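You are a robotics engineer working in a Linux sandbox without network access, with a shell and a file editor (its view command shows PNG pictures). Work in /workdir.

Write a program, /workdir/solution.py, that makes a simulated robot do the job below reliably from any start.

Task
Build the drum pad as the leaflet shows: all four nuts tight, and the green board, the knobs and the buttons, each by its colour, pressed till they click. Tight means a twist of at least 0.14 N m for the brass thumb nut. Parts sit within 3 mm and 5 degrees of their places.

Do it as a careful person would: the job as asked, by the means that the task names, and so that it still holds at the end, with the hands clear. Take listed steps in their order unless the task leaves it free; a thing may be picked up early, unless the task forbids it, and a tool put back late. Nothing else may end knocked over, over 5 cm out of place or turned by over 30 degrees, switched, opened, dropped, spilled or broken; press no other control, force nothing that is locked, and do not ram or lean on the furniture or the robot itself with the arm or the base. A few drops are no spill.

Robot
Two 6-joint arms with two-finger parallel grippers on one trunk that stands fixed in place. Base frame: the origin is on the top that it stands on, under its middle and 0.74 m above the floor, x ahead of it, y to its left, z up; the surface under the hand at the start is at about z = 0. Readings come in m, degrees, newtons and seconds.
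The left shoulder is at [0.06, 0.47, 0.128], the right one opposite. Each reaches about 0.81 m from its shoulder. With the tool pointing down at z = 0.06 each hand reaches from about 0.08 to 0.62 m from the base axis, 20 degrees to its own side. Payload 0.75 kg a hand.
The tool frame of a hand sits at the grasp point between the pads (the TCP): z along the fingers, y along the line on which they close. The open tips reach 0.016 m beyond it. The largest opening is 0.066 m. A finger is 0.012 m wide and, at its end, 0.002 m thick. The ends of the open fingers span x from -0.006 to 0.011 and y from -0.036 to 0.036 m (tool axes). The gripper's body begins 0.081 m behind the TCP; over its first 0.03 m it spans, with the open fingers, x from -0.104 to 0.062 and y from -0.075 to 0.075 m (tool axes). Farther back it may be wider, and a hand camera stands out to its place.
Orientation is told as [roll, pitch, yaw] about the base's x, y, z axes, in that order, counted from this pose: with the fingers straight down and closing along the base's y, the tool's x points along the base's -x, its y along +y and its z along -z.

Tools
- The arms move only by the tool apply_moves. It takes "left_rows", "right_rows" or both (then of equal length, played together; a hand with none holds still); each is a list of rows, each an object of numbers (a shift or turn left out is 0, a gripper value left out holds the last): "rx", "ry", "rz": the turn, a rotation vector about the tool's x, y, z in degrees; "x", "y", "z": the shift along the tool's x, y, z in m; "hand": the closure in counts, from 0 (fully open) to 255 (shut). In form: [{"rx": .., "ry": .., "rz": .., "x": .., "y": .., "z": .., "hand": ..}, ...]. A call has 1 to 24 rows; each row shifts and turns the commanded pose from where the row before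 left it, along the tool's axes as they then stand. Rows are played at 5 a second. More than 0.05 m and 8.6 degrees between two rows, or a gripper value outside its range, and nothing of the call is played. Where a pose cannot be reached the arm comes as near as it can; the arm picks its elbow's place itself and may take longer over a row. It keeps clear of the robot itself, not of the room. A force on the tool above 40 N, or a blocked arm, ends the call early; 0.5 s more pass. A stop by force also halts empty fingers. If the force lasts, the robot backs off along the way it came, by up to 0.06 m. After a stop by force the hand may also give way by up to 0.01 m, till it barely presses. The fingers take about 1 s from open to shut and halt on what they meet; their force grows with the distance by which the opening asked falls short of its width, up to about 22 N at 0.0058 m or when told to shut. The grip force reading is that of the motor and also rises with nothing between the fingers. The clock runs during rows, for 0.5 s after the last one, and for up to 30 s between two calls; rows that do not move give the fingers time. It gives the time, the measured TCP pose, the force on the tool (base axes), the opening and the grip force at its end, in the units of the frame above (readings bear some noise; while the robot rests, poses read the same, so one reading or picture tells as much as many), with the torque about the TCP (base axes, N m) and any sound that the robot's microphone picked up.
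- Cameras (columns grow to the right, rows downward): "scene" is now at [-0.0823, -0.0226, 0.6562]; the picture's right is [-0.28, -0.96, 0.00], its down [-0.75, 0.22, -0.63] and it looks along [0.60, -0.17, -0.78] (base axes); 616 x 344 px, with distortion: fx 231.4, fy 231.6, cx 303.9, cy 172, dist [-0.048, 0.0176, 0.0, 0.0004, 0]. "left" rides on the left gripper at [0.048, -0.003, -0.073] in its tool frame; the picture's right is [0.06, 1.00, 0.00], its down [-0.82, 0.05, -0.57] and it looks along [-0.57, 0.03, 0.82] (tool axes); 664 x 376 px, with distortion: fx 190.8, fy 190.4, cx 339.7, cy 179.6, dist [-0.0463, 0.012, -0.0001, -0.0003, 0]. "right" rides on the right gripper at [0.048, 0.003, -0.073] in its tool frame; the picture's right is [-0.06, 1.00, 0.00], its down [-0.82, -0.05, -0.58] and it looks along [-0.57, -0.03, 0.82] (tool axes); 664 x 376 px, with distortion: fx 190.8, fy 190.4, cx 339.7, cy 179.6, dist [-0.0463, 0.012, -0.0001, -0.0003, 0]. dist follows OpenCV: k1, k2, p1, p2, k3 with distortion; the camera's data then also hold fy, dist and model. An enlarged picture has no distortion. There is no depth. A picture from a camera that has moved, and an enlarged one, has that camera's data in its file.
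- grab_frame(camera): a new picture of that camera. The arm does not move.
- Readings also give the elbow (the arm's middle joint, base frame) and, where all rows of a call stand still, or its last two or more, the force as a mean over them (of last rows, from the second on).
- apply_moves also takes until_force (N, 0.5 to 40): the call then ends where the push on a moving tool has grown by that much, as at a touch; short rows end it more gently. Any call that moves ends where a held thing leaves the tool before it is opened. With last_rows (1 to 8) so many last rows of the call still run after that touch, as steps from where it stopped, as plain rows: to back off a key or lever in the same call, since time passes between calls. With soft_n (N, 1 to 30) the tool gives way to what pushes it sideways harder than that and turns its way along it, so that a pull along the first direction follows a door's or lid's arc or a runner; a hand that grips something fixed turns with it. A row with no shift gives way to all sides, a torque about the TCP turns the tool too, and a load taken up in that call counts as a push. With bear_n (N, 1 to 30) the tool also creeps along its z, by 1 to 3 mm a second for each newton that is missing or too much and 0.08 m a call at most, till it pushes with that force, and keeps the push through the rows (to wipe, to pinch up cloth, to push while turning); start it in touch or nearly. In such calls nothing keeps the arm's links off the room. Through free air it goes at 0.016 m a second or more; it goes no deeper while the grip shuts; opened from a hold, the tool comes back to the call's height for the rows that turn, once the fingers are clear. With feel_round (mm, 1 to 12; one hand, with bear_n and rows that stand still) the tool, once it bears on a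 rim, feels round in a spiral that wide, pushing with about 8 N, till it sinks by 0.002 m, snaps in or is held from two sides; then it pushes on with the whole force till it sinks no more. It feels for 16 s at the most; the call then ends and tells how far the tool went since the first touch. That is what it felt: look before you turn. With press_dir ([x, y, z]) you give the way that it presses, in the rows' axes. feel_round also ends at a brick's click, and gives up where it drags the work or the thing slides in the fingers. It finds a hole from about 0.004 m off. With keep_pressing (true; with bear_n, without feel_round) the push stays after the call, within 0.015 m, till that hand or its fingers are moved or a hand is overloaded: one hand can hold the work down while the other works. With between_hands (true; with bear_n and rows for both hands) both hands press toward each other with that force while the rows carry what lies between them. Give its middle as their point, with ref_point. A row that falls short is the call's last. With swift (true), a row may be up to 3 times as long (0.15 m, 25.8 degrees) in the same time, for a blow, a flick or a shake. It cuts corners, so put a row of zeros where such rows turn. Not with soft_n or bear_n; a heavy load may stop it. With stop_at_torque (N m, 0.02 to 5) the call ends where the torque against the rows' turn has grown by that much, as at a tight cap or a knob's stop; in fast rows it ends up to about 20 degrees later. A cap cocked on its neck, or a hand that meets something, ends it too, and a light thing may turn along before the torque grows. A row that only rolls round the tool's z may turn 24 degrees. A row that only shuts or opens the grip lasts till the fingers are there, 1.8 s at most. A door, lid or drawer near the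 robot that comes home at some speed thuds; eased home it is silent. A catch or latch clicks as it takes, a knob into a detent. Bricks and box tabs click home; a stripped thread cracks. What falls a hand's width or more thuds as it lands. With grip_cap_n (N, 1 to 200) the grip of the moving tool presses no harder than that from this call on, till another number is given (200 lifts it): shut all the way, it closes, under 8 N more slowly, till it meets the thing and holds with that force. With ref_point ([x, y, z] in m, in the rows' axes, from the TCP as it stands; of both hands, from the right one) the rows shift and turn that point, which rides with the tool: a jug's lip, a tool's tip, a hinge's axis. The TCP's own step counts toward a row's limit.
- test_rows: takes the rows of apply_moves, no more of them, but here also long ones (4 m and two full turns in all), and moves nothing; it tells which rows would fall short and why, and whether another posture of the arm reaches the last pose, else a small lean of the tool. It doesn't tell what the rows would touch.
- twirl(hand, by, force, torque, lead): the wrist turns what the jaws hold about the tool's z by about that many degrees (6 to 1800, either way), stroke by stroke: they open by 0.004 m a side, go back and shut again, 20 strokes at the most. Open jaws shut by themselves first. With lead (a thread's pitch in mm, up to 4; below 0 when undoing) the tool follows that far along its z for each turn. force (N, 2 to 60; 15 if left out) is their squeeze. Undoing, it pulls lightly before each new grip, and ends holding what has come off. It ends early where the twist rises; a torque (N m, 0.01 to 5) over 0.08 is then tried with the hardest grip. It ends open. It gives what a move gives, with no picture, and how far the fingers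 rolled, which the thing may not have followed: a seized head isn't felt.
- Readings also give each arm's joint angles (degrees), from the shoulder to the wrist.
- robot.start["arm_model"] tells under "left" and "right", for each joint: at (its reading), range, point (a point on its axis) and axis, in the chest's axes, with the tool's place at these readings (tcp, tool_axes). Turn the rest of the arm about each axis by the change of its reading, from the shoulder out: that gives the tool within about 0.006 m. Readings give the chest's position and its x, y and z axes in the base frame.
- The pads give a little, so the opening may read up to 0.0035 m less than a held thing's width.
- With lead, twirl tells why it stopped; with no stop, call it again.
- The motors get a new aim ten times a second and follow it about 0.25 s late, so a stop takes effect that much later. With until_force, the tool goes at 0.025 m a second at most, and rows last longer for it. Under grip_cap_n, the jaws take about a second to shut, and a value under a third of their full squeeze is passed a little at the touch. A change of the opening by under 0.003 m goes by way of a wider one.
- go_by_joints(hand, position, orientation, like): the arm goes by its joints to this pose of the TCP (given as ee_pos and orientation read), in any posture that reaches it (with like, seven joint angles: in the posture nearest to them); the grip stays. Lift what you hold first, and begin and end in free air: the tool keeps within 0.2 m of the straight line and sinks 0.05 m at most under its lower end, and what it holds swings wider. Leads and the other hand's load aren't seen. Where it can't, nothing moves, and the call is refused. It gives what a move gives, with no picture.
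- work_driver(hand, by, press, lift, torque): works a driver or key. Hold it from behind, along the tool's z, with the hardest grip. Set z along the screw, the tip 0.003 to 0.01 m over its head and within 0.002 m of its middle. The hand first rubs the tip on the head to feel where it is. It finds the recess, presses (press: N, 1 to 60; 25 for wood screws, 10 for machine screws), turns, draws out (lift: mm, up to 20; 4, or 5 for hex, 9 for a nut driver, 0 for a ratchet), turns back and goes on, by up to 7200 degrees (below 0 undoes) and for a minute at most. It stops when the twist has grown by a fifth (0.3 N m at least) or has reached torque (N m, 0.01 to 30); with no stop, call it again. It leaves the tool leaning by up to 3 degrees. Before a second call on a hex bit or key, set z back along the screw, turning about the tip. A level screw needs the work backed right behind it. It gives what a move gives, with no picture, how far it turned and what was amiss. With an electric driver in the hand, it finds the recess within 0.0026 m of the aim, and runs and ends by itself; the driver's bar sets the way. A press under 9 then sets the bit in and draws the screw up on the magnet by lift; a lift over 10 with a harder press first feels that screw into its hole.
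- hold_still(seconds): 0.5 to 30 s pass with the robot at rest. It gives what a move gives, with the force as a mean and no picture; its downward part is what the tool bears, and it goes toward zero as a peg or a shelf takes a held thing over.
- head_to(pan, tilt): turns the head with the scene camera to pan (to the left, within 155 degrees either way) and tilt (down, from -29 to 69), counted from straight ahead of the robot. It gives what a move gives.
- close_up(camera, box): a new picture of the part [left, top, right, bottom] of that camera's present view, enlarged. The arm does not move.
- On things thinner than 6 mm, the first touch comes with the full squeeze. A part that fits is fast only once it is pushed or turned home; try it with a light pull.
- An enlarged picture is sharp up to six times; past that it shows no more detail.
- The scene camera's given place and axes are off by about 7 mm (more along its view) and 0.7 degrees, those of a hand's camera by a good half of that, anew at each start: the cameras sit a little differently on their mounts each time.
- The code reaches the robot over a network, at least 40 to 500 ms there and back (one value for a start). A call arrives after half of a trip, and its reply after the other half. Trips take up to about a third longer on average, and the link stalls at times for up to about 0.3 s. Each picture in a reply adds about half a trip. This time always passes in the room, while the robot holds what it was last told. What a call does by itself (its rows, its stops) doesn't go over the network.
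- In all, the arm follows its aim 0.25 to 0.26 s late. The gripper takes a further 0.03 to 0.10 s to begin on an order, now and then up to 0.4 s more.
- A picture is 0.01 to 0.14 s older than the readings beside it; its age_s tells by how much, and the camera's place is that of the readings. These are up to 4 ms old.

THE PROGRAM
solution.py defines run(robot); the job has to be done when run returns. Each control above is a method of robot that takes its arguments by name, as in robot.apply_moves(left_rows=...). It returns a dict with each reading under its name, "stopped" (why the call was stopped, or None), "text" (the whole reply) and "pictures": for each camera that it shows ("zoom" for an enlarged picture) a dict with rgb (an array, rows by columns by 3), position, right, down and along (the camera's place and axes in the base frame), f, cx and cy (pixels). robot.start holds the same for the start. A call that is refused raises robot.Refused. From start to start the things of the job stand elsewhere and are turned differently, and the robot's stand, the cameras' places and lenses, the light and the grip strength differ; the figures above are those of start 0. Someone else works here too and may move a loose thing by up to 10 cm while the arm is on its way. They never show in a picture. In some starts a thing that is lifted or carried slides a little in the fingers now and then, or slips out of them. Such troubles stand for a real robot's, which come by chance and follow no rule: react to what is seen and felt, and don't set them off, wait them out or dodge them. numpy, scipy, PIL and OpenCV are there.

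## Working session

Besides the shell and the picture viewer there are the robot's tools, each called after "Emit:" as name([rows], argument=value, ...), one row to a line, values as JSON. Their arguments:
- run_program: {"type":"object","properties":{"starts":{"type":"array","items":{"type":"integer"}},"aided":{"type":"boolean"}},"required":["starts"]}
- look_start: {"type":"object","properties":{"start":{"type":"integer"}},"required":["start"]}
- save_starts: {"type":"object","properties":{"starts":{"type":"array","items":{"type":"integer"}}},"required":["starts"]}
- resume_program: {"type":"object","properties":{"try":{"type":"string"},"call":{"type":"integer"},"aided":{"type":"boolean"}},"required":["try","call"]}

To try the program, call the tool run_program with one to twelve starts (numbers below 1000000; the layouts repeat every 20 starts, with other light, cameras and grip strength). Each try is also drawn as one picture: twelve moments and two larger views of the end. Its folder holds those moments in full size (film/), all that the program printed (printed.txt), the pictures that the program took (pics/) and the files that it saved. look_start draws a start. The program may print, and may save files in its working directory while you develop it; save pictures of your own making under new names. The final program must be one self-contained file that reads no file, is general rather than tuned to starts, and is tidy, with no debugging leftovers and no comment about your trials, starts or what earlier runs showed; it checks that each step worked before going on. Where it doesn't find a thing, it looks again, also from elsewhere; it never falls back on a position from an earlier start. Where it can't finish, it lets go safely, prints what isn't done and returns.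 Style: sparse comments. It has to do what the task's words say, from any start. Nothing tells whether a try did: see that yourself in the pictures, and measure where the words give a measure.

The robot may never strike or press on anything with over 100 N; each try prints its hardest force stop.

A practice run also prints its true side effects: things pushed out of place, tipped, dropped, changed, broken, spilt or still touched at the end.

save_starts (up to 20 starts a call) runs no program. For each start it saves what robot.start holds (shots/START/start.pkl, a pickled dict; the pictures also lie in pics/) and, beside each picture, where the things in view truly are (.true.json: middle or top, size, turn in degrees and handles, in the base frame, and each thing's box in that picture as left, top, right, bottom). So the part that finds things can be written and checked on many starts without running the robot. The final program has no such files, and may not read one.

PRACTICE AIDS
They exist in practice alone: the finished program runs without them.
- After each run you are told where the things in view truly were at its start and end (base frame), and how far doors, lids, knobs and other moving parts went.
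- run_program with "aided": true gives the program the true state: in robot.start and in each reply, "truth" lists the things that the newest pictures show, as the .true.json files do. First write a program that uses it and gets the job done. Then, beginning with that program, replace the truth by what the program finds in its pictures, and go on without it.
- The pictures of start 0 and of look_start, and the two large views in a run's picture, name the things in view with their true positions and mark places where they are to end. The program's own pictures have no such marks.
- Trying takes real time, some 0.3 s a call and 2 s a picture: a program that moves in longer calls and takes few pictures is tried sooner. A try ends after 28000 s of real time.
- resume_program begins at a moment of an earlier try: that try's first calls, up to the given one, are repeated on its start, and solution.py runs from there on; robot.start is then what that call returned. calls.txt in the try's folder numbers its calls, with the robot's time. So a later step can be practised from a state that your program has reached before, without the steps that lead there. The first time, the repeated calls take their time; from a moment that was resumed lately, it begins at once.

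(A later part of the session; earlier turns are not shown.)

```bash
cd /workdir; ls; wc -l src/*.py; ls runs | tail -20; ls tmp | head -80; df -h /workdir | tail -1
```

```text
__pycache__
build.py
dbg.py
dev.py
exp
mont.py
pics
runs
shots
solution.py
src
start0
tmp
   207 src/a_geom.py
   211 src/b_edges.py
    57 src/c_kin.py
    77 src/d_kit.py
   150 src/e_parts.py
   110 src/f_bench.py
   385 src/g_arm.py
    81 src/h_head.py
   192 src/i_find.py
   163 src/j_plan.py
   107 src/j_wrench.py
   395 src/k_job.py
  2135 total
020_start61
020_start62
020_start63
020_start65
020_start67
020_start69
021_start55
021_start80
021_start81
021_start82
021_start83
021_start84
021_start86
021_start87
021_start88
021_start90
021_start91
021_start94
022_start91
023_start91
D.json
F0.pkl
F1.pkl
F10.pkl
F11.pkl
F12.pkl
F13.pkl
F14.pkl
F15.pkl
F16.pkl
F17.pkl
F2.pkl
F3.pkl
F4.pkl
F5.pkl
F6.pkl
F7.pkl
F8.pkl
F9.pkl
R.pkl
__pycache__
a.png
an.py
an2.py
an3.py
an4.py
arm.pkl
b.png
ba.py
c1.py
c2.py
c3.py
casepics.pkl
cases.py
col.py
d1.py
d2.py
d3.py
d4.py
d5.py
d6.py
data.py
e1.py
e2.py
e3.py
e4.py
e5.py
e6.py
ed.py
ex_button.pkl
ex_knob.pkl
ex_nut.pkl
ex_speaker.pkl
fing.py
kin.py
l.py
leaf.py
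mock.py
mock.txt
mock2.txt
model.py
nutpics.pkl
p1.py
p2.py
parts.py
q.py
res.py
resume91
s.sh
s1.py
s2.py
s3.py
s4.py
shapes.py
slack.py
studpics.pkl
studs.py
t1.py
v.py
w.py
/dev/vda        252G  5.9G   76G   8% /
```

```bash
cd /workdir; cat src/k_job.py
```

```text
# ---------------------------------------------------------------- the job

class Seat:
    """Where a part belongs, in mm. It meets its guides at entry above there, is lowered to drop, and counts
    as in them when it is lower than within. snap is the greatest force with which it may be pressed home.
    """

    def __init__(self, kind, label, x, y, z, entry, drop, within, snap=0, in_lid=False):
        self.kind, self.label, self.place, self.snap, self.in_lid = kind, label, place(x, y, z), snap, in_lid
        self.entry, self.drop, self.within = entry * MM, drop * MM, within * MM

    def pose(self, bench):
        return (shifted(bench.lid, -EZ * bench.lid[2, 3]) if self.in_lid else bench.case) @ self.place


def side_name(y):
    return "left" if y > 0 else "right" if y < 0 else "middle"


BUTTON_KINDS = [YELLOW_BUTTON, GREEN_BUTTON, YELLOW_BUTTON, RED_BUTTON, BLUE_BUTTON, RED_BUTTON]
SEATS = [Seat(BOARD, "green board", 36, 0, 27.4, 10, 3, 7.5, snap=20),
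         Seat(SPEAKER, "loudspeaker", -29.85, 40, 20.6, 6, -1.5, 3),
         Seat(BATTERY, "battery", -29.85, -37.9, 20.6, 7, -1.5, 3.5),
         Seat(PLATE, "top plate", 0, 0, LID_LEVEL, 16, -2, 2),
         *(Seat(NUT, "%s %s nut" % ("back" if x > 0 else "front", side_name(y)), x, y, 62.5, 3.8, -2.5, 1.7) for x, y in STUDS[::-1]),
         *(Seat(kind, "%s %s" % (side_name(y), kind.name), x, y, 41.5, 16, 4, 10, snap=20, in_lid=True)
           for kind, (x, y) in zip(BUTTON_KINDS, BUTTON_HOLES)),
         *(Seat(KNOB, side_name(y) + " knob", x, y, 60, 11, 3, 7.5, snap=8) for x, y in SHAFTS)]
BOARD_SEAT = SEATS[0]
PECKS = [np.zeros(3)] * 2 + [heading(a * DEG) * r * MM for r, a in ((1.2, 0), (1.2, 180), (1.2, 90), (1.2, 270), (2.2, 45), (2.2, 225))]


class Job:
    """filled tells which part is in which seat; clicked holds the seats whose parts were heard to snap in."""

    def __init__(self, robot):
        self.bench = Bench([Linkage(robot.start, side).shoulder for side in ("left", "right")])
        self.arms = [Arm(robot, side, self.bench) for side in ("left", "right")]
        self.head = Head(robot, self.bench)
        self.filled, self.clicked, self.done = {}, set(), []

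    def use(self, arm):
        for other in self.arms:
            if other is not arm:
                other.park()
        return arm

    def nearest_arm(self, point):
        return min(self.arms, key=lambda arm: norm(arm.shoulder - point))

    # Finding the parts.

    def prepare(self):
        if self.head.whole is None:
            self.use(None)
            self.head.find_kit()
            self.take_stock()
        for arm in self.arms:
            if not arm.calibrated:
                self.use(arm).calibrate()

    def record(self, pics, kinds, centre, radius, least=LIKELY, patience=5, but=()):
        """Records the loose parts in some pictures."""
        seen = search(pics, kinds, centre * [1, 1, 0] + 0.02 * EZ, radius, self.bench, patience)
        seen = [part for part in seen if part.merit > least and not any(map(part.overlaps, but))]
        say("note", *["%s %.2f %s %d," % (p.kind.name, p.merit, (p.middle / MM).round(), p.tilt / DEG) for p in seen if not any(p.kind is o.kind and p.overlaps(o) for o in self.bench.parts)])  #dbg
        self.bench.take_in(seen + list(but))

    def wanted(self):
        return [kind for kind in KINDS if any(seat.kind is kind and seat not in self.filled for seat in SEATS)]

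    def take_stock(self):
        self.use(None)
        self.head.find_case()
        pics, centre = self.head.tiles(), apply(self.bench.base, (0.31, -0.03, 0.02))
        self.bench.clutter = TopView(pics, centre, 0.55).clutter(self.bench)
        self.record(pics, self.wanted(), centre, 0.52)

    def choose(self, seat):
        """A loose part for a seat. If none is known, the head and then the hands look for one."""
        kind, bench = seat.kind, self.bench
        if not bench.loose(kind):
            self.take_stock()
        for x, y in ((0.11, -0.08), (0, -0.03), (0.1, -0.3), (-0.08, -0.36), (-0.22, -0.14), (0.11, 0.1), (-0.03, 0.3), (-0.22, 0.14)):
            spot = np.array([x, y, 0.02])
            arm = self.nearest_arm(spot)
            if not bench.loose(kind) and self.use(arm).view(spot, 0.1, -15):
                self.record([arm.look()], [kind], spot, 0.22)
        if not bench.loose(kind):
            bench.blanks.clear()
            raise Trouble("no %s was found" % kind.name)
        shoulder = self.nearest_arm(seat.place[:3, 3]).shoulder
        in_the_way = [part for part in bench.loose(kind) if bench.level(part.middle) > 0.015]
        return min(in_the_way or bench.loose(kind), key=lambda part: norm(part.middle - shoulder) + part.failures)

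    def examine(self, arm, part):
        """Takes a close look at a part and at what lies round it. Tells whether it is there."""
        bench, kind = self.bench, part.kind
        whole = arm.look()
        pic = arm.zoom(part.middle, kind.radius + 0.018)
        seen = locate(pic, kind, part.middle, 0.016, bench, part)
        there = seen.merit > (0.48 if kind.folds else LIKELY)
        if there:
            part.pose, part.examined = rested(pic, seen, bench).pose, True
            self.record([whole], [k for k in self.wanted() if k is not PLATE], part.middle, 0.075, CERTAIN, 0, [part])
        else:
            bench.forget(part)
            bench.blanks.append(part)
            self.record([whole], [kind], part.middle, 0.16, 0.48)
        say("examine", kind.name, seen.merit, part.middle / MM, part.tilt / DEG, versus(part, pic), whole.sure)  #dbg
        return there

    # Picking up and setting down.

    def approach(self, part, seat):
        """Brings a hand over a part. Returns the grip, or None if the part has gone."""
        grip = best_grip(self.arms, part, seat) if part.examined or part.tilt < 15 * DEG else None
        for attempt in range(4):
            if grip:
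                arm = self.use(grip.arm)
                arm.travel(raised(grip.pose, HOVER), min(grip.width + 0.03, WIDEST))
            else:
                arm = self.use(self.nearest_arm(part.middle))
                if attempt or not arm.view(part.middle):
                    break
            if not self.examine(arm, part):
                return None
            grip = best_grip(self.arms, part, seat)
            if grip and grip.arm is arm:
                d = offset(raised(grip.pose, HOVER), arm.pose)
                if norm(d[:3]) < 0.025 and norm(d[3:]) < 12 * DEG:
                    return grip
        if not part.examined:
            self.bench.forget(part)
            self.bench.blanks.append(part)
        raise Trouble("the %s can't be reached" % part.kind.name)

    def grasp(self, grip, part):
        arm, T = grip.arm, grip.pose
        arm.slide(raised(T, 0.03), raised(T, 0.002), width=grip.opening, rest=2)
        arm.settle(T[:3, 3], within=0.8 * MM, tries=2)
        arm.set_opening(0)
        say("closed", arm.width / MM, offset(arm.pose, T) / U6)  #dbg
        if abs(arm.width + MM - grip.width) > 0.003:
            raise Trouble("the fingers missed the %s" % part.kind.name)
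        meant, got = inv(T) @ part.pose, inv(arm.pose) @ part.pose
        part.in_hand, arm.held = nudged(meant, offset(got, meant) * [1, 0, 1, 0, 1, 0]), part
        arm.slide(raised(arm.pose, 0.04))
        self.check_hold(arm)

    def check_hold(self, arm):
        """Measures how the part sits in the fingers. The picture tells its direction better than its distance."""
        part, kind, axes = arm.held, arm.held.kind, arm.pose[:3, :3]
        if arm.width < 0.008:
            raise Trouble("the %s slipped out" % kind.name)
        pic = arm.zoom(part.middle, kind.radius + 0.008)
        poses = [kind.at(rot(axes[:, 1] * a * DEG) @ part.pose[:3, :3], part.middle) for a in (0, -12, 12)]
        firm = near_pose(pic, kind, poses[:1], spread((2, 0.7, 2), 2 if kind.folds else 0.7, axes), slack=0.008)
        swung = near_pose(pic, kind, poses, spread((2, 0.7, 2), (1.5, 8, 1.5), axes), slack=0.008)
        seen = swung if swung.merit > firm.merit + 0.05 else firm
        say("hold", firm.merit, swung.merit, offset(inv(arm.pose) @ seen.pose, part.in_hand) / U6, apply(inv(arm.pose) @ seen.pose, kind.grips[0][2]) / MM, arm.width / MM, versus(seen, pic))  #dbg
        if seen.merit < 0.3:
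            raise Trouble("the %s sits badly in the fingers" % kind.name)
        shift, ray = seen.middle - part.middle, unit(seen.middle - pic.cam[:3, 3])
        doubt = np.diag([1, 1, 2]) * max(norm(np.cross(shift, ray)), 0.3 * MM) ** 2
        depth_doubt = np.outer(ray, ray) * ((0.4 if kind.folds else 1.5) * MM) ** 2
        part.pose = shifted(seen.pose, doubt @ np.linalg.solve(doubt + depth_doubt, shift) - shift)
        part.in_hand = inv(arm.pose) @ part.pose

    def set_down(self, arm, taker):
        part = arm.held
        T = way_down(arm, part, taker)
        arm.travel(raised(T, 0.035))
        arm.look()
        pose = T @ part.in_hand
        T = shifted(T, EZ * (MAT_TOP * MM - apply(pose, part.kind.corners)[:, 2].min()))
        arm.slide(raised(T, 0.003), pace=0.008, rest=2)
        arm.creep(apply(arm.pose, PAD) * [1, 1, 0] + EZ * (apply(T, PAD)[2] - 0.5 * MM), PAD, free=False)
        lean = -np.arcsin(T[2, 0])
        R = rot(T[:3, 1] * (lean - falls_to(part.kind, part.in_hand, lean))) @ part.pose[:3, :3]
        arm.let_go(0.014)
        part.pose = part.kind.at(R, part.middle)
        arm.slide(raised(arm.pose, HOVER))

    def fetch(self, seat):
        """Returns an arm that holds a part for the seat, and the tool's pose there."""
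        part = None
        for _ in range(10):
            if part not in self.bench.loose():
                part = self.choose(seat)
            part.failures += 1
            grip = self.approach(part, seat)
            if grip:
                self.grasp(grip, part)
                cost, T = way_in(grip.arm, part, part.in_hand, grip.width, seat)
                say("way in", cost, T is not None and grip.arm.solve(T) / DEG)  #dbg
                if cost < DETOUR + 2:
                    return grip.arm, T
                self.set_down(grip.arm, self.nearest_arm(seat.place[:3, 3]))
        raise Trouble("the %s couldn't be taken the right way up" % seat.kind.name)

    # Fitting a part.

    def aim(self, arm, seat, target, peck):
        """Holds the part just over its guides. Returns the goal for its foot as this arm reckons it."""
        part, over = arm.held, EZ * (seat.entry + 1.5 * MM)
        arm.look()
        self.check_hold(arm)
        arm.slide(shifted(target, over + peck + 0.003 * EZ) @ inv(part.in_hand), pace=0.006, rest=2)
        if seat.kind is PLATE:
            target = part.pose @ inv(self.head.find_plate(part.pose, arm.pose)) @ target
            arm.settle(target[:3, 3] + over + peck + 0.002 * EZ, part.in_hand[:3, 3], 0.6 * MM, 2)
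            for _ in range(4):
                yaw = offset(target, part.pose)[5]
                if abs(yaw) > 0.12 * DEG:
                    arm.play([nudged(arm.command, np.r_[0, 0, 0, EZ * (yaw + np.sign(yaw) * 0.08 * DEG)])], rest=2)
        if part.tilt > 5 * DEG:
            raise Trouble("the %s can't be held level" % seat.kind.name)
        arm.settle(target[:3, 3] + over + peck, part.in_hand[:3, 3], 0.4 * MM)
        say("aimed", offset(part.pose, target) / U6, versus(part, arm.zoom(part.middle, part.kind.radius + 0.01)))  #dbg
        return target[:3, 3] + peck

    def lower(self, arm, seat, goal):
        """Tells whether the held part has gone down into its guides."""
        part = arm.held
        for height in [*np.linspace(seat.entry + MM, seat.drop, 2 + int((seat.entry - seat.drop) / 0.0055))[1:], seat.drop - MM]:
            arm.creep(goal + EZ * height, part.in_hand[:3, 3], free=False)
            say("  at", (part.pose[:3, 3] - goal) / MM, height / MM, arm.force)  #dbg
            above = part.pose[2, 3] - goal[2]
            if height <= seat.drop and above < seat.within:
                return True
            if above > height + 0.0045:
                break
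        return False

    def insert(self, arm, T, seat):
        """Lowers the held part into its seat. Where it meets a rim, it is lifted and aimed anew."""
        part = arm.held
        target, hover = shifted(T @ part.in_hand, -EZ * seat.drop), EZ * (seat.entry - seat.drop + 0.015)
        if seat.kind is NUT and part.middle[0] < -0.08 and target[0, 3] > 0:
            arm.travel(shifted(T, hover + [-0.15, 0.02 * np.sign(target[1, 3]), 0]))  # round the open holes
        arm.travel(shifted(T, hover))
        for peck in PECKS:
            if self.lower(arm, seat, self.aim(arm, seat, target, peck)):
                break
            arm.slide(shifted(arm.pose, EZ * (target[2, 3] + seat.entry + 0.013 - part.pose[2, 3])), pace=0.006)
        else:
            raise Trouble("the %s doesn't go in" % seat.label)
        arm.let_go()
        arm.rise(0.035)
        self.check_seat(arm, part, seat, target)

    def check_seat(self, arm, part, seat, target):
        bench, kind = self.bench, seat.kind
        pic = arm.zoom(part.middle, kind.radius + 0.012)
        tipped = [kind.at(rot(heading(a * DEG) * 0.004 / kind.radius) @ target[:3, :3], apply(target, kind.middle + 0.003 * EZ))
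                  for a in (0, 90, 180, 270)]
        cover = [] if kind is PLATE else bench.walls + bench.part_blocks([part]) + battery_bay().at(bench.case).blocks
        level, askew = (near_pose(pic, kind, poses, spread(3, 4), cover) for poses in ([target], tipped))
        seen = askew if askew.merit > level.merit + 0.04 else level
        d = offset(seen.pose, target)
        say("seated", level.merit, askew.merit, d / U6, versus(seen, pic))  #dbg
        self.hear(seat)
        most_tilt = 10 if seat.snap or kind is NUT else 1.5 if kind is PLATE else 6
        if seat not in self.clicked and (seen.merit < 0.3 or norm(d[:2]) > 0.0035 or d[2] > 0.8 * seat.within + MM or seen.tilt > most_tilt * DEG):
            part.pose, part.examined = seen.pose if seen.merit > 0.5 else part.pose, False
            raise Trouble("the %s isn't in its place" % seat.label)
        self.filled[seat], part.placed, part.pose = part, True, target
        if kind is PLATE:
            bench.forget(part)
            bench.lid = target
            bench.arrange()
            self.use(None)
            self.head.find_case()

    def hear(self, seat):
        """Books the sounds so far. A knob's shaft passes the push on, so there the board may pop out or snap in."""
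        for sound in self.bench.sounds:
            if "snap" in sound and seat.snap:
                self.clicked.add(BOARD_SEAT if seat.kind is KNOB and seat in self.clicked else seat)
            elif "pop" in sound:
                self.clicked.discard(seat if seat.in_lid else BOARD_SEAT)
        self.bench.sounds.clear()

    def press_home(self, seat, most):
        """Presses on the part's top with the shut fingertips till it clicks."""
        part = self.filled[seat]
        top = seat.pose(self.bench)[:3, 3] + EZ * (0.0142 if seat.kind is BOARD else 2 * seat.kind.middle[2])
        options = []
        for arm in self.arms:
            for lean in range(0, 25, 3):
                tip = np.array([3.5 + min(lean, 5), 0, 16]) * MM
                T = arm.over(top, lean * DEG) @ frame(None, -tip)
                options.append((strain(arm, T, 0.03) + (lean / (8 if seat.kind is KNOB else 16)) ** 2 + arm.parked, (arm, T, tip)))
        _, choice = cheapest(options, lambda choice: crowding(choice[1], 0, self.bench, part))
        if choice is None:
            raise Trouble("the %s can't be reached" % seat.label)
        arm, T, tip = choice
        self.use(arm).travel(shifted(T, EZ * 0.028), 0)
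        arm.look()
        arm.slide(shifted(T, EZ * 0.007), pace=0.008, rest=2)
        arm.settle(top + EZ * 0.004, tip, MM)
        arm.press(tip, most, 0.013)
        arm.rise(0.03)
        self.hear(seat)
        if seat not in self.clicked:
            raise Trouble("the %s didn't click" % seat.label)

    def refit_board(self, seat, height):
        """A board that has popped out only snaps in again after it has been lifted. Both are done by a knob."""
        point = apply(seat.pose(self.bench), KNOB.grips[0][2]) + EZ * 2 * MM
        arm = self.use(self.nearest_arm(point))
        T = arm.over(point, 12 * DEG) @ frame(None, -PAD)
        arm.travel(raised(T, 0.03), 0.032)
        arm.look()
        arm.slide(raised(T, 0.002), rest=2)
        arm.settle(point, PAD)
        arm.set_opening(0)
        for _ in range(2):
            arm.creep(point + EZ * height, PAD, free=False)
            arm.zoom(point, 0.04); say("lifted", [(t["name"][8:], t["centre"], t["tilt"]) for t in _D.truth or [] if "encoder" in t["name"]], arm.force)  #dbg
        arm.ease(0, False)
        arm.let_go()
        arm.rise(0.025)
        arm.zoom(point, 0.04); say("let go", [(t["name"][8:], t["centre"], t["tilt"]) for t in _D.truth or [] if "encoder" in t["name"]])  #dbg
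        self.hear(seat)
        if BOARD_SEAT not in self.clicked:
            self.press_home(seat, 12)

    def screw(self, seat):
        arm = self.use(self.nearest_arm(seat.place[:3, 3]))
        Wrench(arm, self.filled[seat]).tighten()
        self.use(None)
        self.head.find_case()

    def fill(self, seat):
        self.prepare()
        if seat not in self.filled:
            self.insert(*self.fetch(seat), seat)
        checkpoint(self, "placed " + seat.label)  #dbg
        if seat.snap and seat not in self.clicked:
            self.press_home(seat, seat.snap)
        for knob, height in zip(2 * SEATS[:-3:-1], (4, 6, 8, 10)) if seat is SEATS[-1] else ():
            if BOARD_SEAT not in self.clicked:
                self.refit_board(knob, height * MM)

    def recover(self):
        """Empties the hands, takes them away and looks at the whole bench."""
        for arm in self.arms:
            if arm.held and arm.width < 0.008:
                self.bench.forget(arm.held)
                arm.held = None
            if arm.held:
                arm.rise(0.025)
                self.set_down(arm, arm)
            elif not arm.parked:
                arm.let_go()
                arm.rise(0.04)
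        if self.head.whole is not None:
            self.take_stock()

    def build(self):
        for seat in SEATS:
            for attempt in range(7):
                if seat not in self.done:
                    checkpoint(self, "%s %d" % (seat.label, attempt))  #dbg
                    try:
                        if attempt:
                            self.recover()
                        self.fill(seat)
                        self.done.append(seat)
                    except Trouble as trouble:
                        say("TROUBLE", trouble)  #dbg
                        print("%s: %s" % (seat.label, trouble))
                    self.hear(seat)
            if seat not in self.done:
                self.recover()
                break
        self.use(None)

    def left_to_do(self):
        return [seat.label for seat in SEATS if seat not in self.done or seat.snap and seat not in self.clicked]


def run(robot):
    job = Job(robot)
    job = resumed(job, robot)  #dbg
    try:
        job.build()
    except (Trouble, robot.Refused) as trouble:
        print("Stopped:", trouble)
    left = job.left_to_do()
    print("Not done: " + ", ".join(left) if left else "The drum pad is built.")
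```

```bash
cd /workdir; cat src/g_arm.py
```

```text
# ---------------------------------------------------------------- an arm

STIFFNESS = np.array([43.0, 265.0, 227.0, 78.0, 37.0, 10.4])
SAG = np.array([[0, 0, 0], [2.83, 1.83, 0.97], [0, 2.1, 0.15], [0, 0, 5.0], [0, 0, 2.0], [0, 0, 0]]) * DEG
WIDEST = 0.066
FINGER_BOX = [230, 110, 450, 235]
ERROR_SPREAD = np.r_[np.array([3, 1, 1, 3, 3, 3]) * DEG,
                     np.array([10, 10, 4]) * MM, np.full(3, DEG), np.full(3, 1.5 * MM), np.full(3, 0.3 * DEG)]


def closure(width):
    return float(np.clip(255 * (1 - width / WIDEST), 0, 255))


class Arm:
    """One arm. q is its joint angles as read, command the pose that the rows have led to.

    error holds the offsets of the joints, of the arm's foot and of the hand, as learnt from pictures.
    """

    def __init__(self, robot, side, bench):
        self.robot, self.side, self.bench = robot, side, bench
        self.link = Linkage(robot.start, side)
        self.lens = Picture(robot.start["pictures"][side])
        self.mount = inv(self.link.first_pose) @ self.lens.told
        self.error, self.doubt, self.sightings = np.zeros(18), np.diag(ERROR_SPREAD ** 2), []
        self.way, self.bias = np.zeros(6), np.zeros(6)
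        self.held, self.parked, self.calibrated = None, False, False
        self.random = np.random.default_rng(0)
        self.read(robot.start)
        self.lose_track()

    def read(self, reply):
        R = Rotation.from_euler("xyz", reply[self.side + "_orientation"], degrees=True).as_matrix() @ DOWN
        self.q = self.link.angles(frame(R, reply[self.side + "_ee_pos"]))
        self.width = reply[self.side + "_gripper_width"]
        self.force = np.array(reply[self.side + "_force"])
        self.twist = -float(R[:, 2] @ reply[self.side + "_ft_torque"])

    def call(self, control, **arguments):
        reply = self.bench.listen(getattr(self.robot, control)(**arguments))
        self.read(reply)
        return reply

    # Where the hand truly is.

    def foot(self):
        shoulder = frame(None, self.link.shoulder)
        return nudged(self.bench.base @ shoulder, self.error[6:12]) @ inv(shoulder)

    def true(self, q):
        return self.foot() @ self.link.pose(q + self.error[:6]) @ nudged(np.eye(4), self.error[12:])

    def solve(self, T):
        return self.link.angles(inv(self.foot()) @ T @ inv(nudged(np.eye(4), self.error[12:]))) - self.error[:6]

    def leeway(self, q):
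        """How far the joints are from their limits."""
        return float(np.minimum(q - self.link.LOW, self.link.HIGH - q).min())

    @property
    def pose(self):
        return self.true(self.q)

    @property
    def shoulder(self):
        return apply(self.foot(), self.link.shoulder)

    def bearing(self, point):
        d = point - self.shoulder
        return np.arctan2(d[1], d[0])

    def jacobian(self, q, point=(0, 0, 0)):
        return np.kron(np.eye(2), self.foot()[:3, :3]) @ self.link.jacobian(q + self.error[:6], point)

    def error_slopes(self, q):
        T = self.true(q)
        of_foot = np.eye(6)
        of_foot[:3, 3:] = np.cross(np.eye(3), T[:3, 3] - self.shoulder).T
        return np.hstack([self.jacobian(q), of_foot, np.kron(np.eye(2), T[:3, :3])])

    def pose_doubt(self):
        J = self.error_slopes(self.q)
        return J @ self.doubt @ J.T

    def learn(self, found):
        """Refits the error to all sightings, trusting those most that were made in a like posture."""
        self.sightings = (self.sightings + [(self.q, found)])[-50:]
        for _ in range(3 if len(self.sightings) < 8 else 2):
            H = np.diag(ERROR_SPREAD ** -2.0)
            b = -H @ self.error
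            for q, seen in self.sightings:
                apart = min(1.0, 0.25 + norm(q - self.q) / (25 * DEG))
                W = seen.info @ np.linalg.inv(np.eye(6) + np.linalg.inv(spread(0.7 * apart, 0.15 * apart)) @ seen.info)
                J, r = self.error_slopes(q), offset(seen.pose, self.true(q))
                W = W if seen is found else W / (1 + r @ W @ r / 30)
                H, b = H + J.T @ W @ J, b + J.T @ W @ r
            self.doubt = np.linalg.inv(H)
            self.error = self.error + self.doubt @ b

    # Pictures.

    def picture(self, box=None):
        if box is None:
            pic = Picture(self.bench.listen(self.robot.grab_frame(camera=self.side))["pictures"][self.side])
        else:
            pic = Picture(self.bench.listen(self.robot.close_up(camera=self.side, box=box))["pictures"]["zoom"])
        pic.cam, pic.height_doubt = self.pose @ self.mount, 0.4 * MM + 2 * np.sqrt(self.pose_doubt()[2, 2])
        mask = np.zeros((pic.h, pic.w), np.uint8)
        outline = np.array([(9.9, -0.6, 16), (16.5, 12.6, -14), (26, 150, -25), (-100, 150, -100),
                            (-40, 9, -95), (-12.1, 2.3, -14), (-2.3, -0.6, 16)]) * MM + EY * self.width / 2
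        for s in (1, -1):
            cv2.fillPoly(mask, [np.int32(pic.project(apply(inv(self.mount), outline * [1, s, 1])).round())], 1)
        pic.hidden = mask > 0
        note_picture(pic, self)  #dbg
        return pic

    def zoom(self, point, radius):
        return self.picture(self.lens.box_round(apply(inv(self.pose @ self.mount), point), radius))

    def find_fingers(self):
        """Measures how the camera sits on the hand."""
        pic = self.picture(FINGER_BOX)
        pic.hidden = None
        shape, prior = finger_shape(self.width), spread(3.5, 0.25)
        found = max((fit([(pic, np.eye(4))], shape, self.mount, prior, [30, 24, 16, 10, 6, 4, 2, 2], True,
                         shifted(self.mount, np.array([x, y, 0]) * MM)) for x in (-4, 1, 6) for y in (-4, 0, 4)),
                    key=lambda f: f.count)
        say("fingers", self.side, found.share, offset(found.pose, self.mount) / U6, offset(inv(self.link.pose(self.q)) @ pic.told, self.mount) / U6)  #dbg
        if found.share > 0.6:
            self.mount = found.pose
        return found.share > 0.6

    def look(self):
        """A whole picture, from which the arm also takes its bearings."""
        pic = self.picture()
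        self.carry_along()
        T, shape = self.pose, self.bench.sight()
        doubt = self.pose_doubt() + np.linalg.inv(spread(1.0, 0.25))
        blur = pic.f[0] * np.sqrt(np.diag(doubt)[:3].max() / 0.15 ** 2 + np.diag(doubt)[3:].max())
        guesses, reaches = [T], [4, 3, 2, 1.5]
        if blur > 3:
            guesses += [nudged(T, d) for d in self.random.multivariate_normal(np.zeros(6), 1.5 * doubt, int(min(30 * blur ** 2, 5000)))]
            guesses = [guesses[i] for i in likely_views(pic, shape, [G @ self.mount for G in guesses], 7 if blur > 6 else 2)]
            reaches = [10, 7, 5, 3, 2, 1.5]
        found = max((fit([(pic, self.mount)], shape, T, np.linalg.inv(4 * doubt), reaches, True, G) for G in guesses),
                    key=lambda f: f.count)
        pic.sure = found.share > 0.45 and found.count > (90 if blur > 6 else 25)
        say("look", self.side, blur, found.share, found.count, offset(found.pose, T) / U6, pic.sure)  #dbg
        if pic.sure:
            self.learn(found)
            pic.cam = self.pose @ self.mount
            self.carry_along()
        note_picture(pic, self, found)  #dbg
        return pic

    def carry_along(self):
        if self.held:
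            self.held.pose = self.pose @ self.held.in_hand

    # Moving. Each joint rests anywhere within a band of friction round its command.

    def slack(self, q):
        """The middle and the half width of the band by which the command leads each joint."""
        T, axes, origins = self.link.chain(q)
        ends = np.array([origins[1], origins[2], origins[3], T[:3, 3]])
        levers = np.cross(axes[:, None], np.diff(ends, axis=0))[..., 2]
        middle = (levers * SAG).sum(1)
        return middle, np.array([0.22, 0.16, 0.43, 0.08, 0.12, 0.16]) * DEG + np.abs(middle) * [0, 0.49, 0, 0, 0, 0]

    def lose_track(self):
        """After a move that the robot steered itself, the command is only roughly known."""
        self.command, self.tracked = self.link.pose(self.q + self.slack(self.q)[0]), False
        self.bias = np.zeros(6)

    def play(self, commands, width=None, rest=1, **options):
        """Leads the command through the given poses. Returns the last reply."""
        rows = []
        for T in commands:
            d, begin = offset(T, self.command), self.command
            rolls = norm(d[:3]) + norm(np.cross(d[3:], T[:3, 2])) < 1e-9
            pieces = int(max(norm(d[:3]) / 0.0495, norm(d[3:]) / ((23.9 if rolls else 8.5) * DEG))) + 1
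            for k in range(1, pieces + 1):
                goal = nudged(begin, d * k / pieces)
                step, self.command = inv(self.command) @ goal, goal
                numbers = np.r_[step[:3, 3], rotvec(step[:3, :3]) / DEG].round(6)
                rows.append(dict(zip(("x", "y", "z", "rx", "ry", "rz"), numbers.tolist())))
        rows += [{"x": 0.0} for _ in range(rest)]
        if width is not None:
            rows[0]["hand"] = closure(width)
        for k in range(0, len(rows), 24):
            reply = self.call("apply_moves", **{self.side + "_rows": rows[k:k + 24]}, **options)
            if reply["stopped"] or "out of reach" in reply["text"]:
                say("STOPPED", reply["stopped"], extra(reply))  #dbg
                self.lose_track()
                break
        note_move(self, reply)  #dbg
        self.carry_along()
        return reply

    def follow(self, path, width=None, rest=1):
        """Takes the joints along a path, with the command ahead of them by what friction takes."""
        commands, last = [], self.q
        for q in path:
            self.way = np.where(np.abs(q - last) > 0.03 * DEG, np.sign(q - last), self.way)
            middle, half = self.slack(q)
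            commands.append(self.link.pose(q + middle + half * self.way))
            last = q
        if self.play(commands, width, rest)["stopped"]:
            raise Trouble("the %s arm met something" % self.side)
        self.bias = last - self.q
        note_follow(self, last)  #dbg

    def slide(self, *poses, pace=0.012, width=None, rest=1):
        """Moves the hand in straight lines."""
        path = []
        for begin, T in zip((self.pose, *poses), poses):
            d = offset(T, begin)
            n = int(max(norm(d[:3]) / pace, norm(d[3:]) / (6 * DEG))) + 1
            path += [self.solve(nudged(begin, d * t)) for t in np.r_[0.1, 1:n + 1][bool(path):] / n]
        self.follow([q for q in path if self.leeway(q) > -3 * DEG] or [self.q], width, rest)

    def creep(self, goal, point=(0, 0, 0), pace=0.003, free=True):
        """Takes a point of the tool to a goal close by. Rows that only shift are followed most exactly."""
        middle, half = self.slack(self.q)
        J, q, command, commands = self.jacobian(self.q, point), self.q, self.command, []
        begin = apply(self.pose, point)
        n = int(norm(goal - begin) / pace) + 1
        for k in range(1, n + 1):
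            told = self.link.angles(command)
            per_shift = np.linalg.inv(self.link.jacobian(told))[:, :3]
            lead, wanted = told - middle - self.bias - q, begin + (goal - begin) * k / n - apply(self.true(q), point)
            best = np.zeros(3)
            for size in np.array([10, 5, 2, 0.7, 0.2]) * MM:
                shifts = np.vstack([best, best + self.random.normal(0, size, (400, 3))])
                leads = lead + shifts @ per_shift.T
                miss = (leads - np.clip(leads, -half, half)) @ J[:3].T - wanted
                best = shifts[np.argmin(miss ** 2 @ [1, 1, 0.5] + 0.015 * MM * np.linalg.norm(shifts, axis=1))]
            if self.leeway(self.link.angles(shifted(command, best))) < -4 * DEG:
                break
            command = shifted(command, best)
            aim = self.link.angles(command) - middle - self.bias
            q = np.clip(q, aim - half, aim + half)
            commands.append(command)
        if self.play(commands, rest=2)["stopped"]:
            raise Trouble("the %s arm met something" % self.side)
        if free:
            self.bias = self.bias + q - self.q
        say("  creep", (goal - begin) / MM, "miss", (apply(self.pose, point) - goal) / MM)  #dbg
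        return apply(self.pose, point) - goal

    def settle(self, goal, point=(0, 0, 0), within=0.5 * MM, tries=4):
        for _ in range(tries):
            if norm((apply(self.pose, point) - goal) * [1, 1, 0.4]) < within:
                break
            self.creep(goal, point)

    def outline(self, width):
        points, berth = hand_points(width)
        if self.held:
            load = apply(self.held.in_hand, self.held.kind.corners)
            points, berth = np.vstack([points, load]), np.r_[berth, np.zeros(len(load))]
        return points, berth

    def clearance(self, poses, width, blocks):
        points, berth = self.outline(width)
        poses = np.array(poses)
        X = points @ poses[:, :3, :3].transpose(0, 2, 1) + poses[:, None, :3, 3]
        return (distance(blocks, X) - berth).min(1)

    def route(self, q, width):
        """A path to q that arches over, or draws back from, what is in the way."""
        blocks = self.bench.obstacles(self.held)
        t = np.linspace(0, 1, 41)[:, None]
        straight, arch = self.q + (q - self.q) * (1 - np.cos(np.pi * t)) / 2, np.minimum(1.5 * np.sin(np.pi * t), 1)
        choices = []
        for up, back in ((0, 0), (3, 0), (6, 0), (10, 0), (6, 12), (16, 0), (12, 25), (24, 0), (24, 25)):
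            path = straight + arch * np.array([0, -up - 0.6 * back, back, 0, up - 0.4 * back, 0]) * DEG
            path = np.clip(path, np.minimum(self.link.LOW, straight), np.maximum(self.link.HIGH, straight))
            poses = np.array([self.true(p) for p in path])
            room = self.clearance(poses, width, blocks)
            from_ends = [room[k] - MM + 0.3 * np.linalg.norm(poses[:, :2, 3] - poses[k, :2, 3], axis=1) for k in (0, -1)]
            lack = (np.minimum(np.minimum(*from_ends), 0.022) - room).max()
            choices.append((lack, path, poses))
            if lack <= 0:
                break
        lack, path, poses = min(choices, key=lambda c: c[0])
        if lack > 0.015:
            raise Trouble("the %s arm has no clear way" % self.side)
        steps = [offset(B, A) for A, B in zip(poses, poses[1:])]
        gone = np.cumsum([0] + [max(norm(d[:3]) / 0.042, norm(d[3:]) / (7.8 * DEG), 1e-6) for d in steps])
        pace = np.r_[0.35, 0.7, np.ones(max(0, int(np.ceil(gone[-1] - 1.85)))), 0.6, 0.2]
        marks = np.cumsum(pace) / pace.sum() * gone[-1]
        return np.stack([np.interp(marks, gone, column) for column in path.T], 1)

    def regain_track(self):
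        T = self.link.pose(np.maximum(self.q + self.slack(self.q)[0], self.link.LOW))
        angles = Rotation.from_matrix(T[:3, :3] @ DOWN).as_euler("xyz", degrees=True)
        try:
            self.call("go_by_joints", hand=self.side, position=T[:3, 3].tolist(), orientation=angles.tolist())
            self.command, self.tracked = T, True
        except self.robot.Refused as refusal:
            say("REFUSED", refusal)  #dbg
            self.lose_track()

    def travel(self, T, width=None):
        """Moves the hand through free air."""
        self.parked = False
        if not self.tracked:
            self.regain_track()
        self.follow(self.route(self.solve(T), max(self.width, width or 0)), width)

    def over(self, point, lean=0.0, turn=0.0):
        """The tool pose at a point that leans outward and is turned from the arm's bearing by so much."""
        return frame(turn_z(self.bearing(point) + turn) @ turn_y(np.pi - lean), point)

    def view(self, point, height=0.06, lean=15):
        """Brings the hand over a point, leaning outward at least so much."""
        poses = [self.over(point + EZ * height, a * DEG) for a in range(lean, 50, 5)]
        poses = [T for T in poses if self.leeway(self.solve(T)) > 8 * DEG]
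        if poses:
            self.travel(poses[0], WIDEST)
        return bool(poses)

    def calibrate(self):
        inward = -np.sign(self.link.shoulder[1])
        for x, y in ((-0.12, -0.15), (-0.2, -0.22), (0, -0.2)):
            self.travel(self.over(np.array([x, y * inward, 0.17])), WIDEST)
            if self.find_fingers():
                break
        for x, y, z, lean, turn in ((-30, -30, 150, 14, 0), (-50, -100, 120, 0, 50), (0, 0, 120, 30, 0), (-20, -110, 120, 0, -50),
                                    (-60, -80, 190, 10, 0), (-90, -40, 150, 5, 20), (-30, -90, 140, 10, -20)):
            if len(self.sightings) < 4:
                self.travel(self.over(np.array([x, y * inward, z]) * MM, lean * DEG, turn * inward * DEG))
                self.look()
        if len(self.sightings) < 2:
            raise Trouble("the %s hand's camera doesn't find the case" % self.side)
        self.calibrated = True

    def park(self):
        if not self.parked:
            self.travel(self.over(apply(self.foot(), self.link.shoulder + [0.26, 0.07 * np.sign(self.link.shoulder[1]), 0.11])))
            self.parked = True

    def set_opening(self, width):
        self.play([], width)

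    def let_go(self, spare=0.01):
        self.set_opening(min(self.width + spare, WIDEST))
        if self.held:
            self.held.in_hand = self.held = None

    def rise(self, height, width=None):
        """Lifts the hand, leaning it outward as far as the arm's length demands."""
        if not self.tracked:
            self.regain_track()
        T = shifted(self.pose, EZ * height)
        across = heading(self.bearing(T[:3, 3]) - np.pi / 2)
        poses = [nudged(T, np.r_[0, 0, 0, across * lean * DEG]) for lean in (0, 1, 2, 4, 7)]
        self.slide(next((P for P in poses if self.solve(P)[2] > self.link.LOW[2]), poses[-1]), width=width)

    def roll(self, angle, **options):
        n = int(abs(angle) / (23.8 * DEG)) + 1
        return self.play([self.command @ frame(turn_z(angle * k / n)) for k in range(1, n + 1)], rest=0, **options)

    def ease(self, depth, bearing):
        """Lets the joints rest, aiming lower by depth. If bearing, the shoulder's friction is taken up as well."""
        middle, half = self.slack(self.q)
        lead = (bearing * half[1] - depth / self.jacobian(self.q)[2, 1]) * np.eye(6)[1]
        self.play([self.link.pose(self.q + middle + self.bias + lead)], rest=0)

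    def press(self, point, most, depth):
        """Bears down, by the shoulder alone and ever harder, until something is heard. Returns the force."""
        middle, half = self.slack(self.q)
        lever, heard, top = -self.jacobian(self.q, point)[2], len(self.bench.sounds), apply(self.pose, point)[2]
        lead = middle + self.bias + half * [0, 1, 0, 0, 0, 0]
        aim, force = self.q + lead, 0.0
        while force < most and len(self.bench.sounds) == heard and self.tracked and apply(self.pose, point)[2] > top - depth:
            aim[1] += (0.0012 if force < 7 else 0.003) / lever[1]
            force = max(0, (aim - lead - self.q)[1] * STIFFNESS[1] / lever[1])
            self.play([self.link.pose(aim + force * lever / STIFFNESS * [0, 0, 1, 1, 1, 0])])
            say("  press", force, apply(self.pose, point) / MM, self.force)  #dbg
        return force
```

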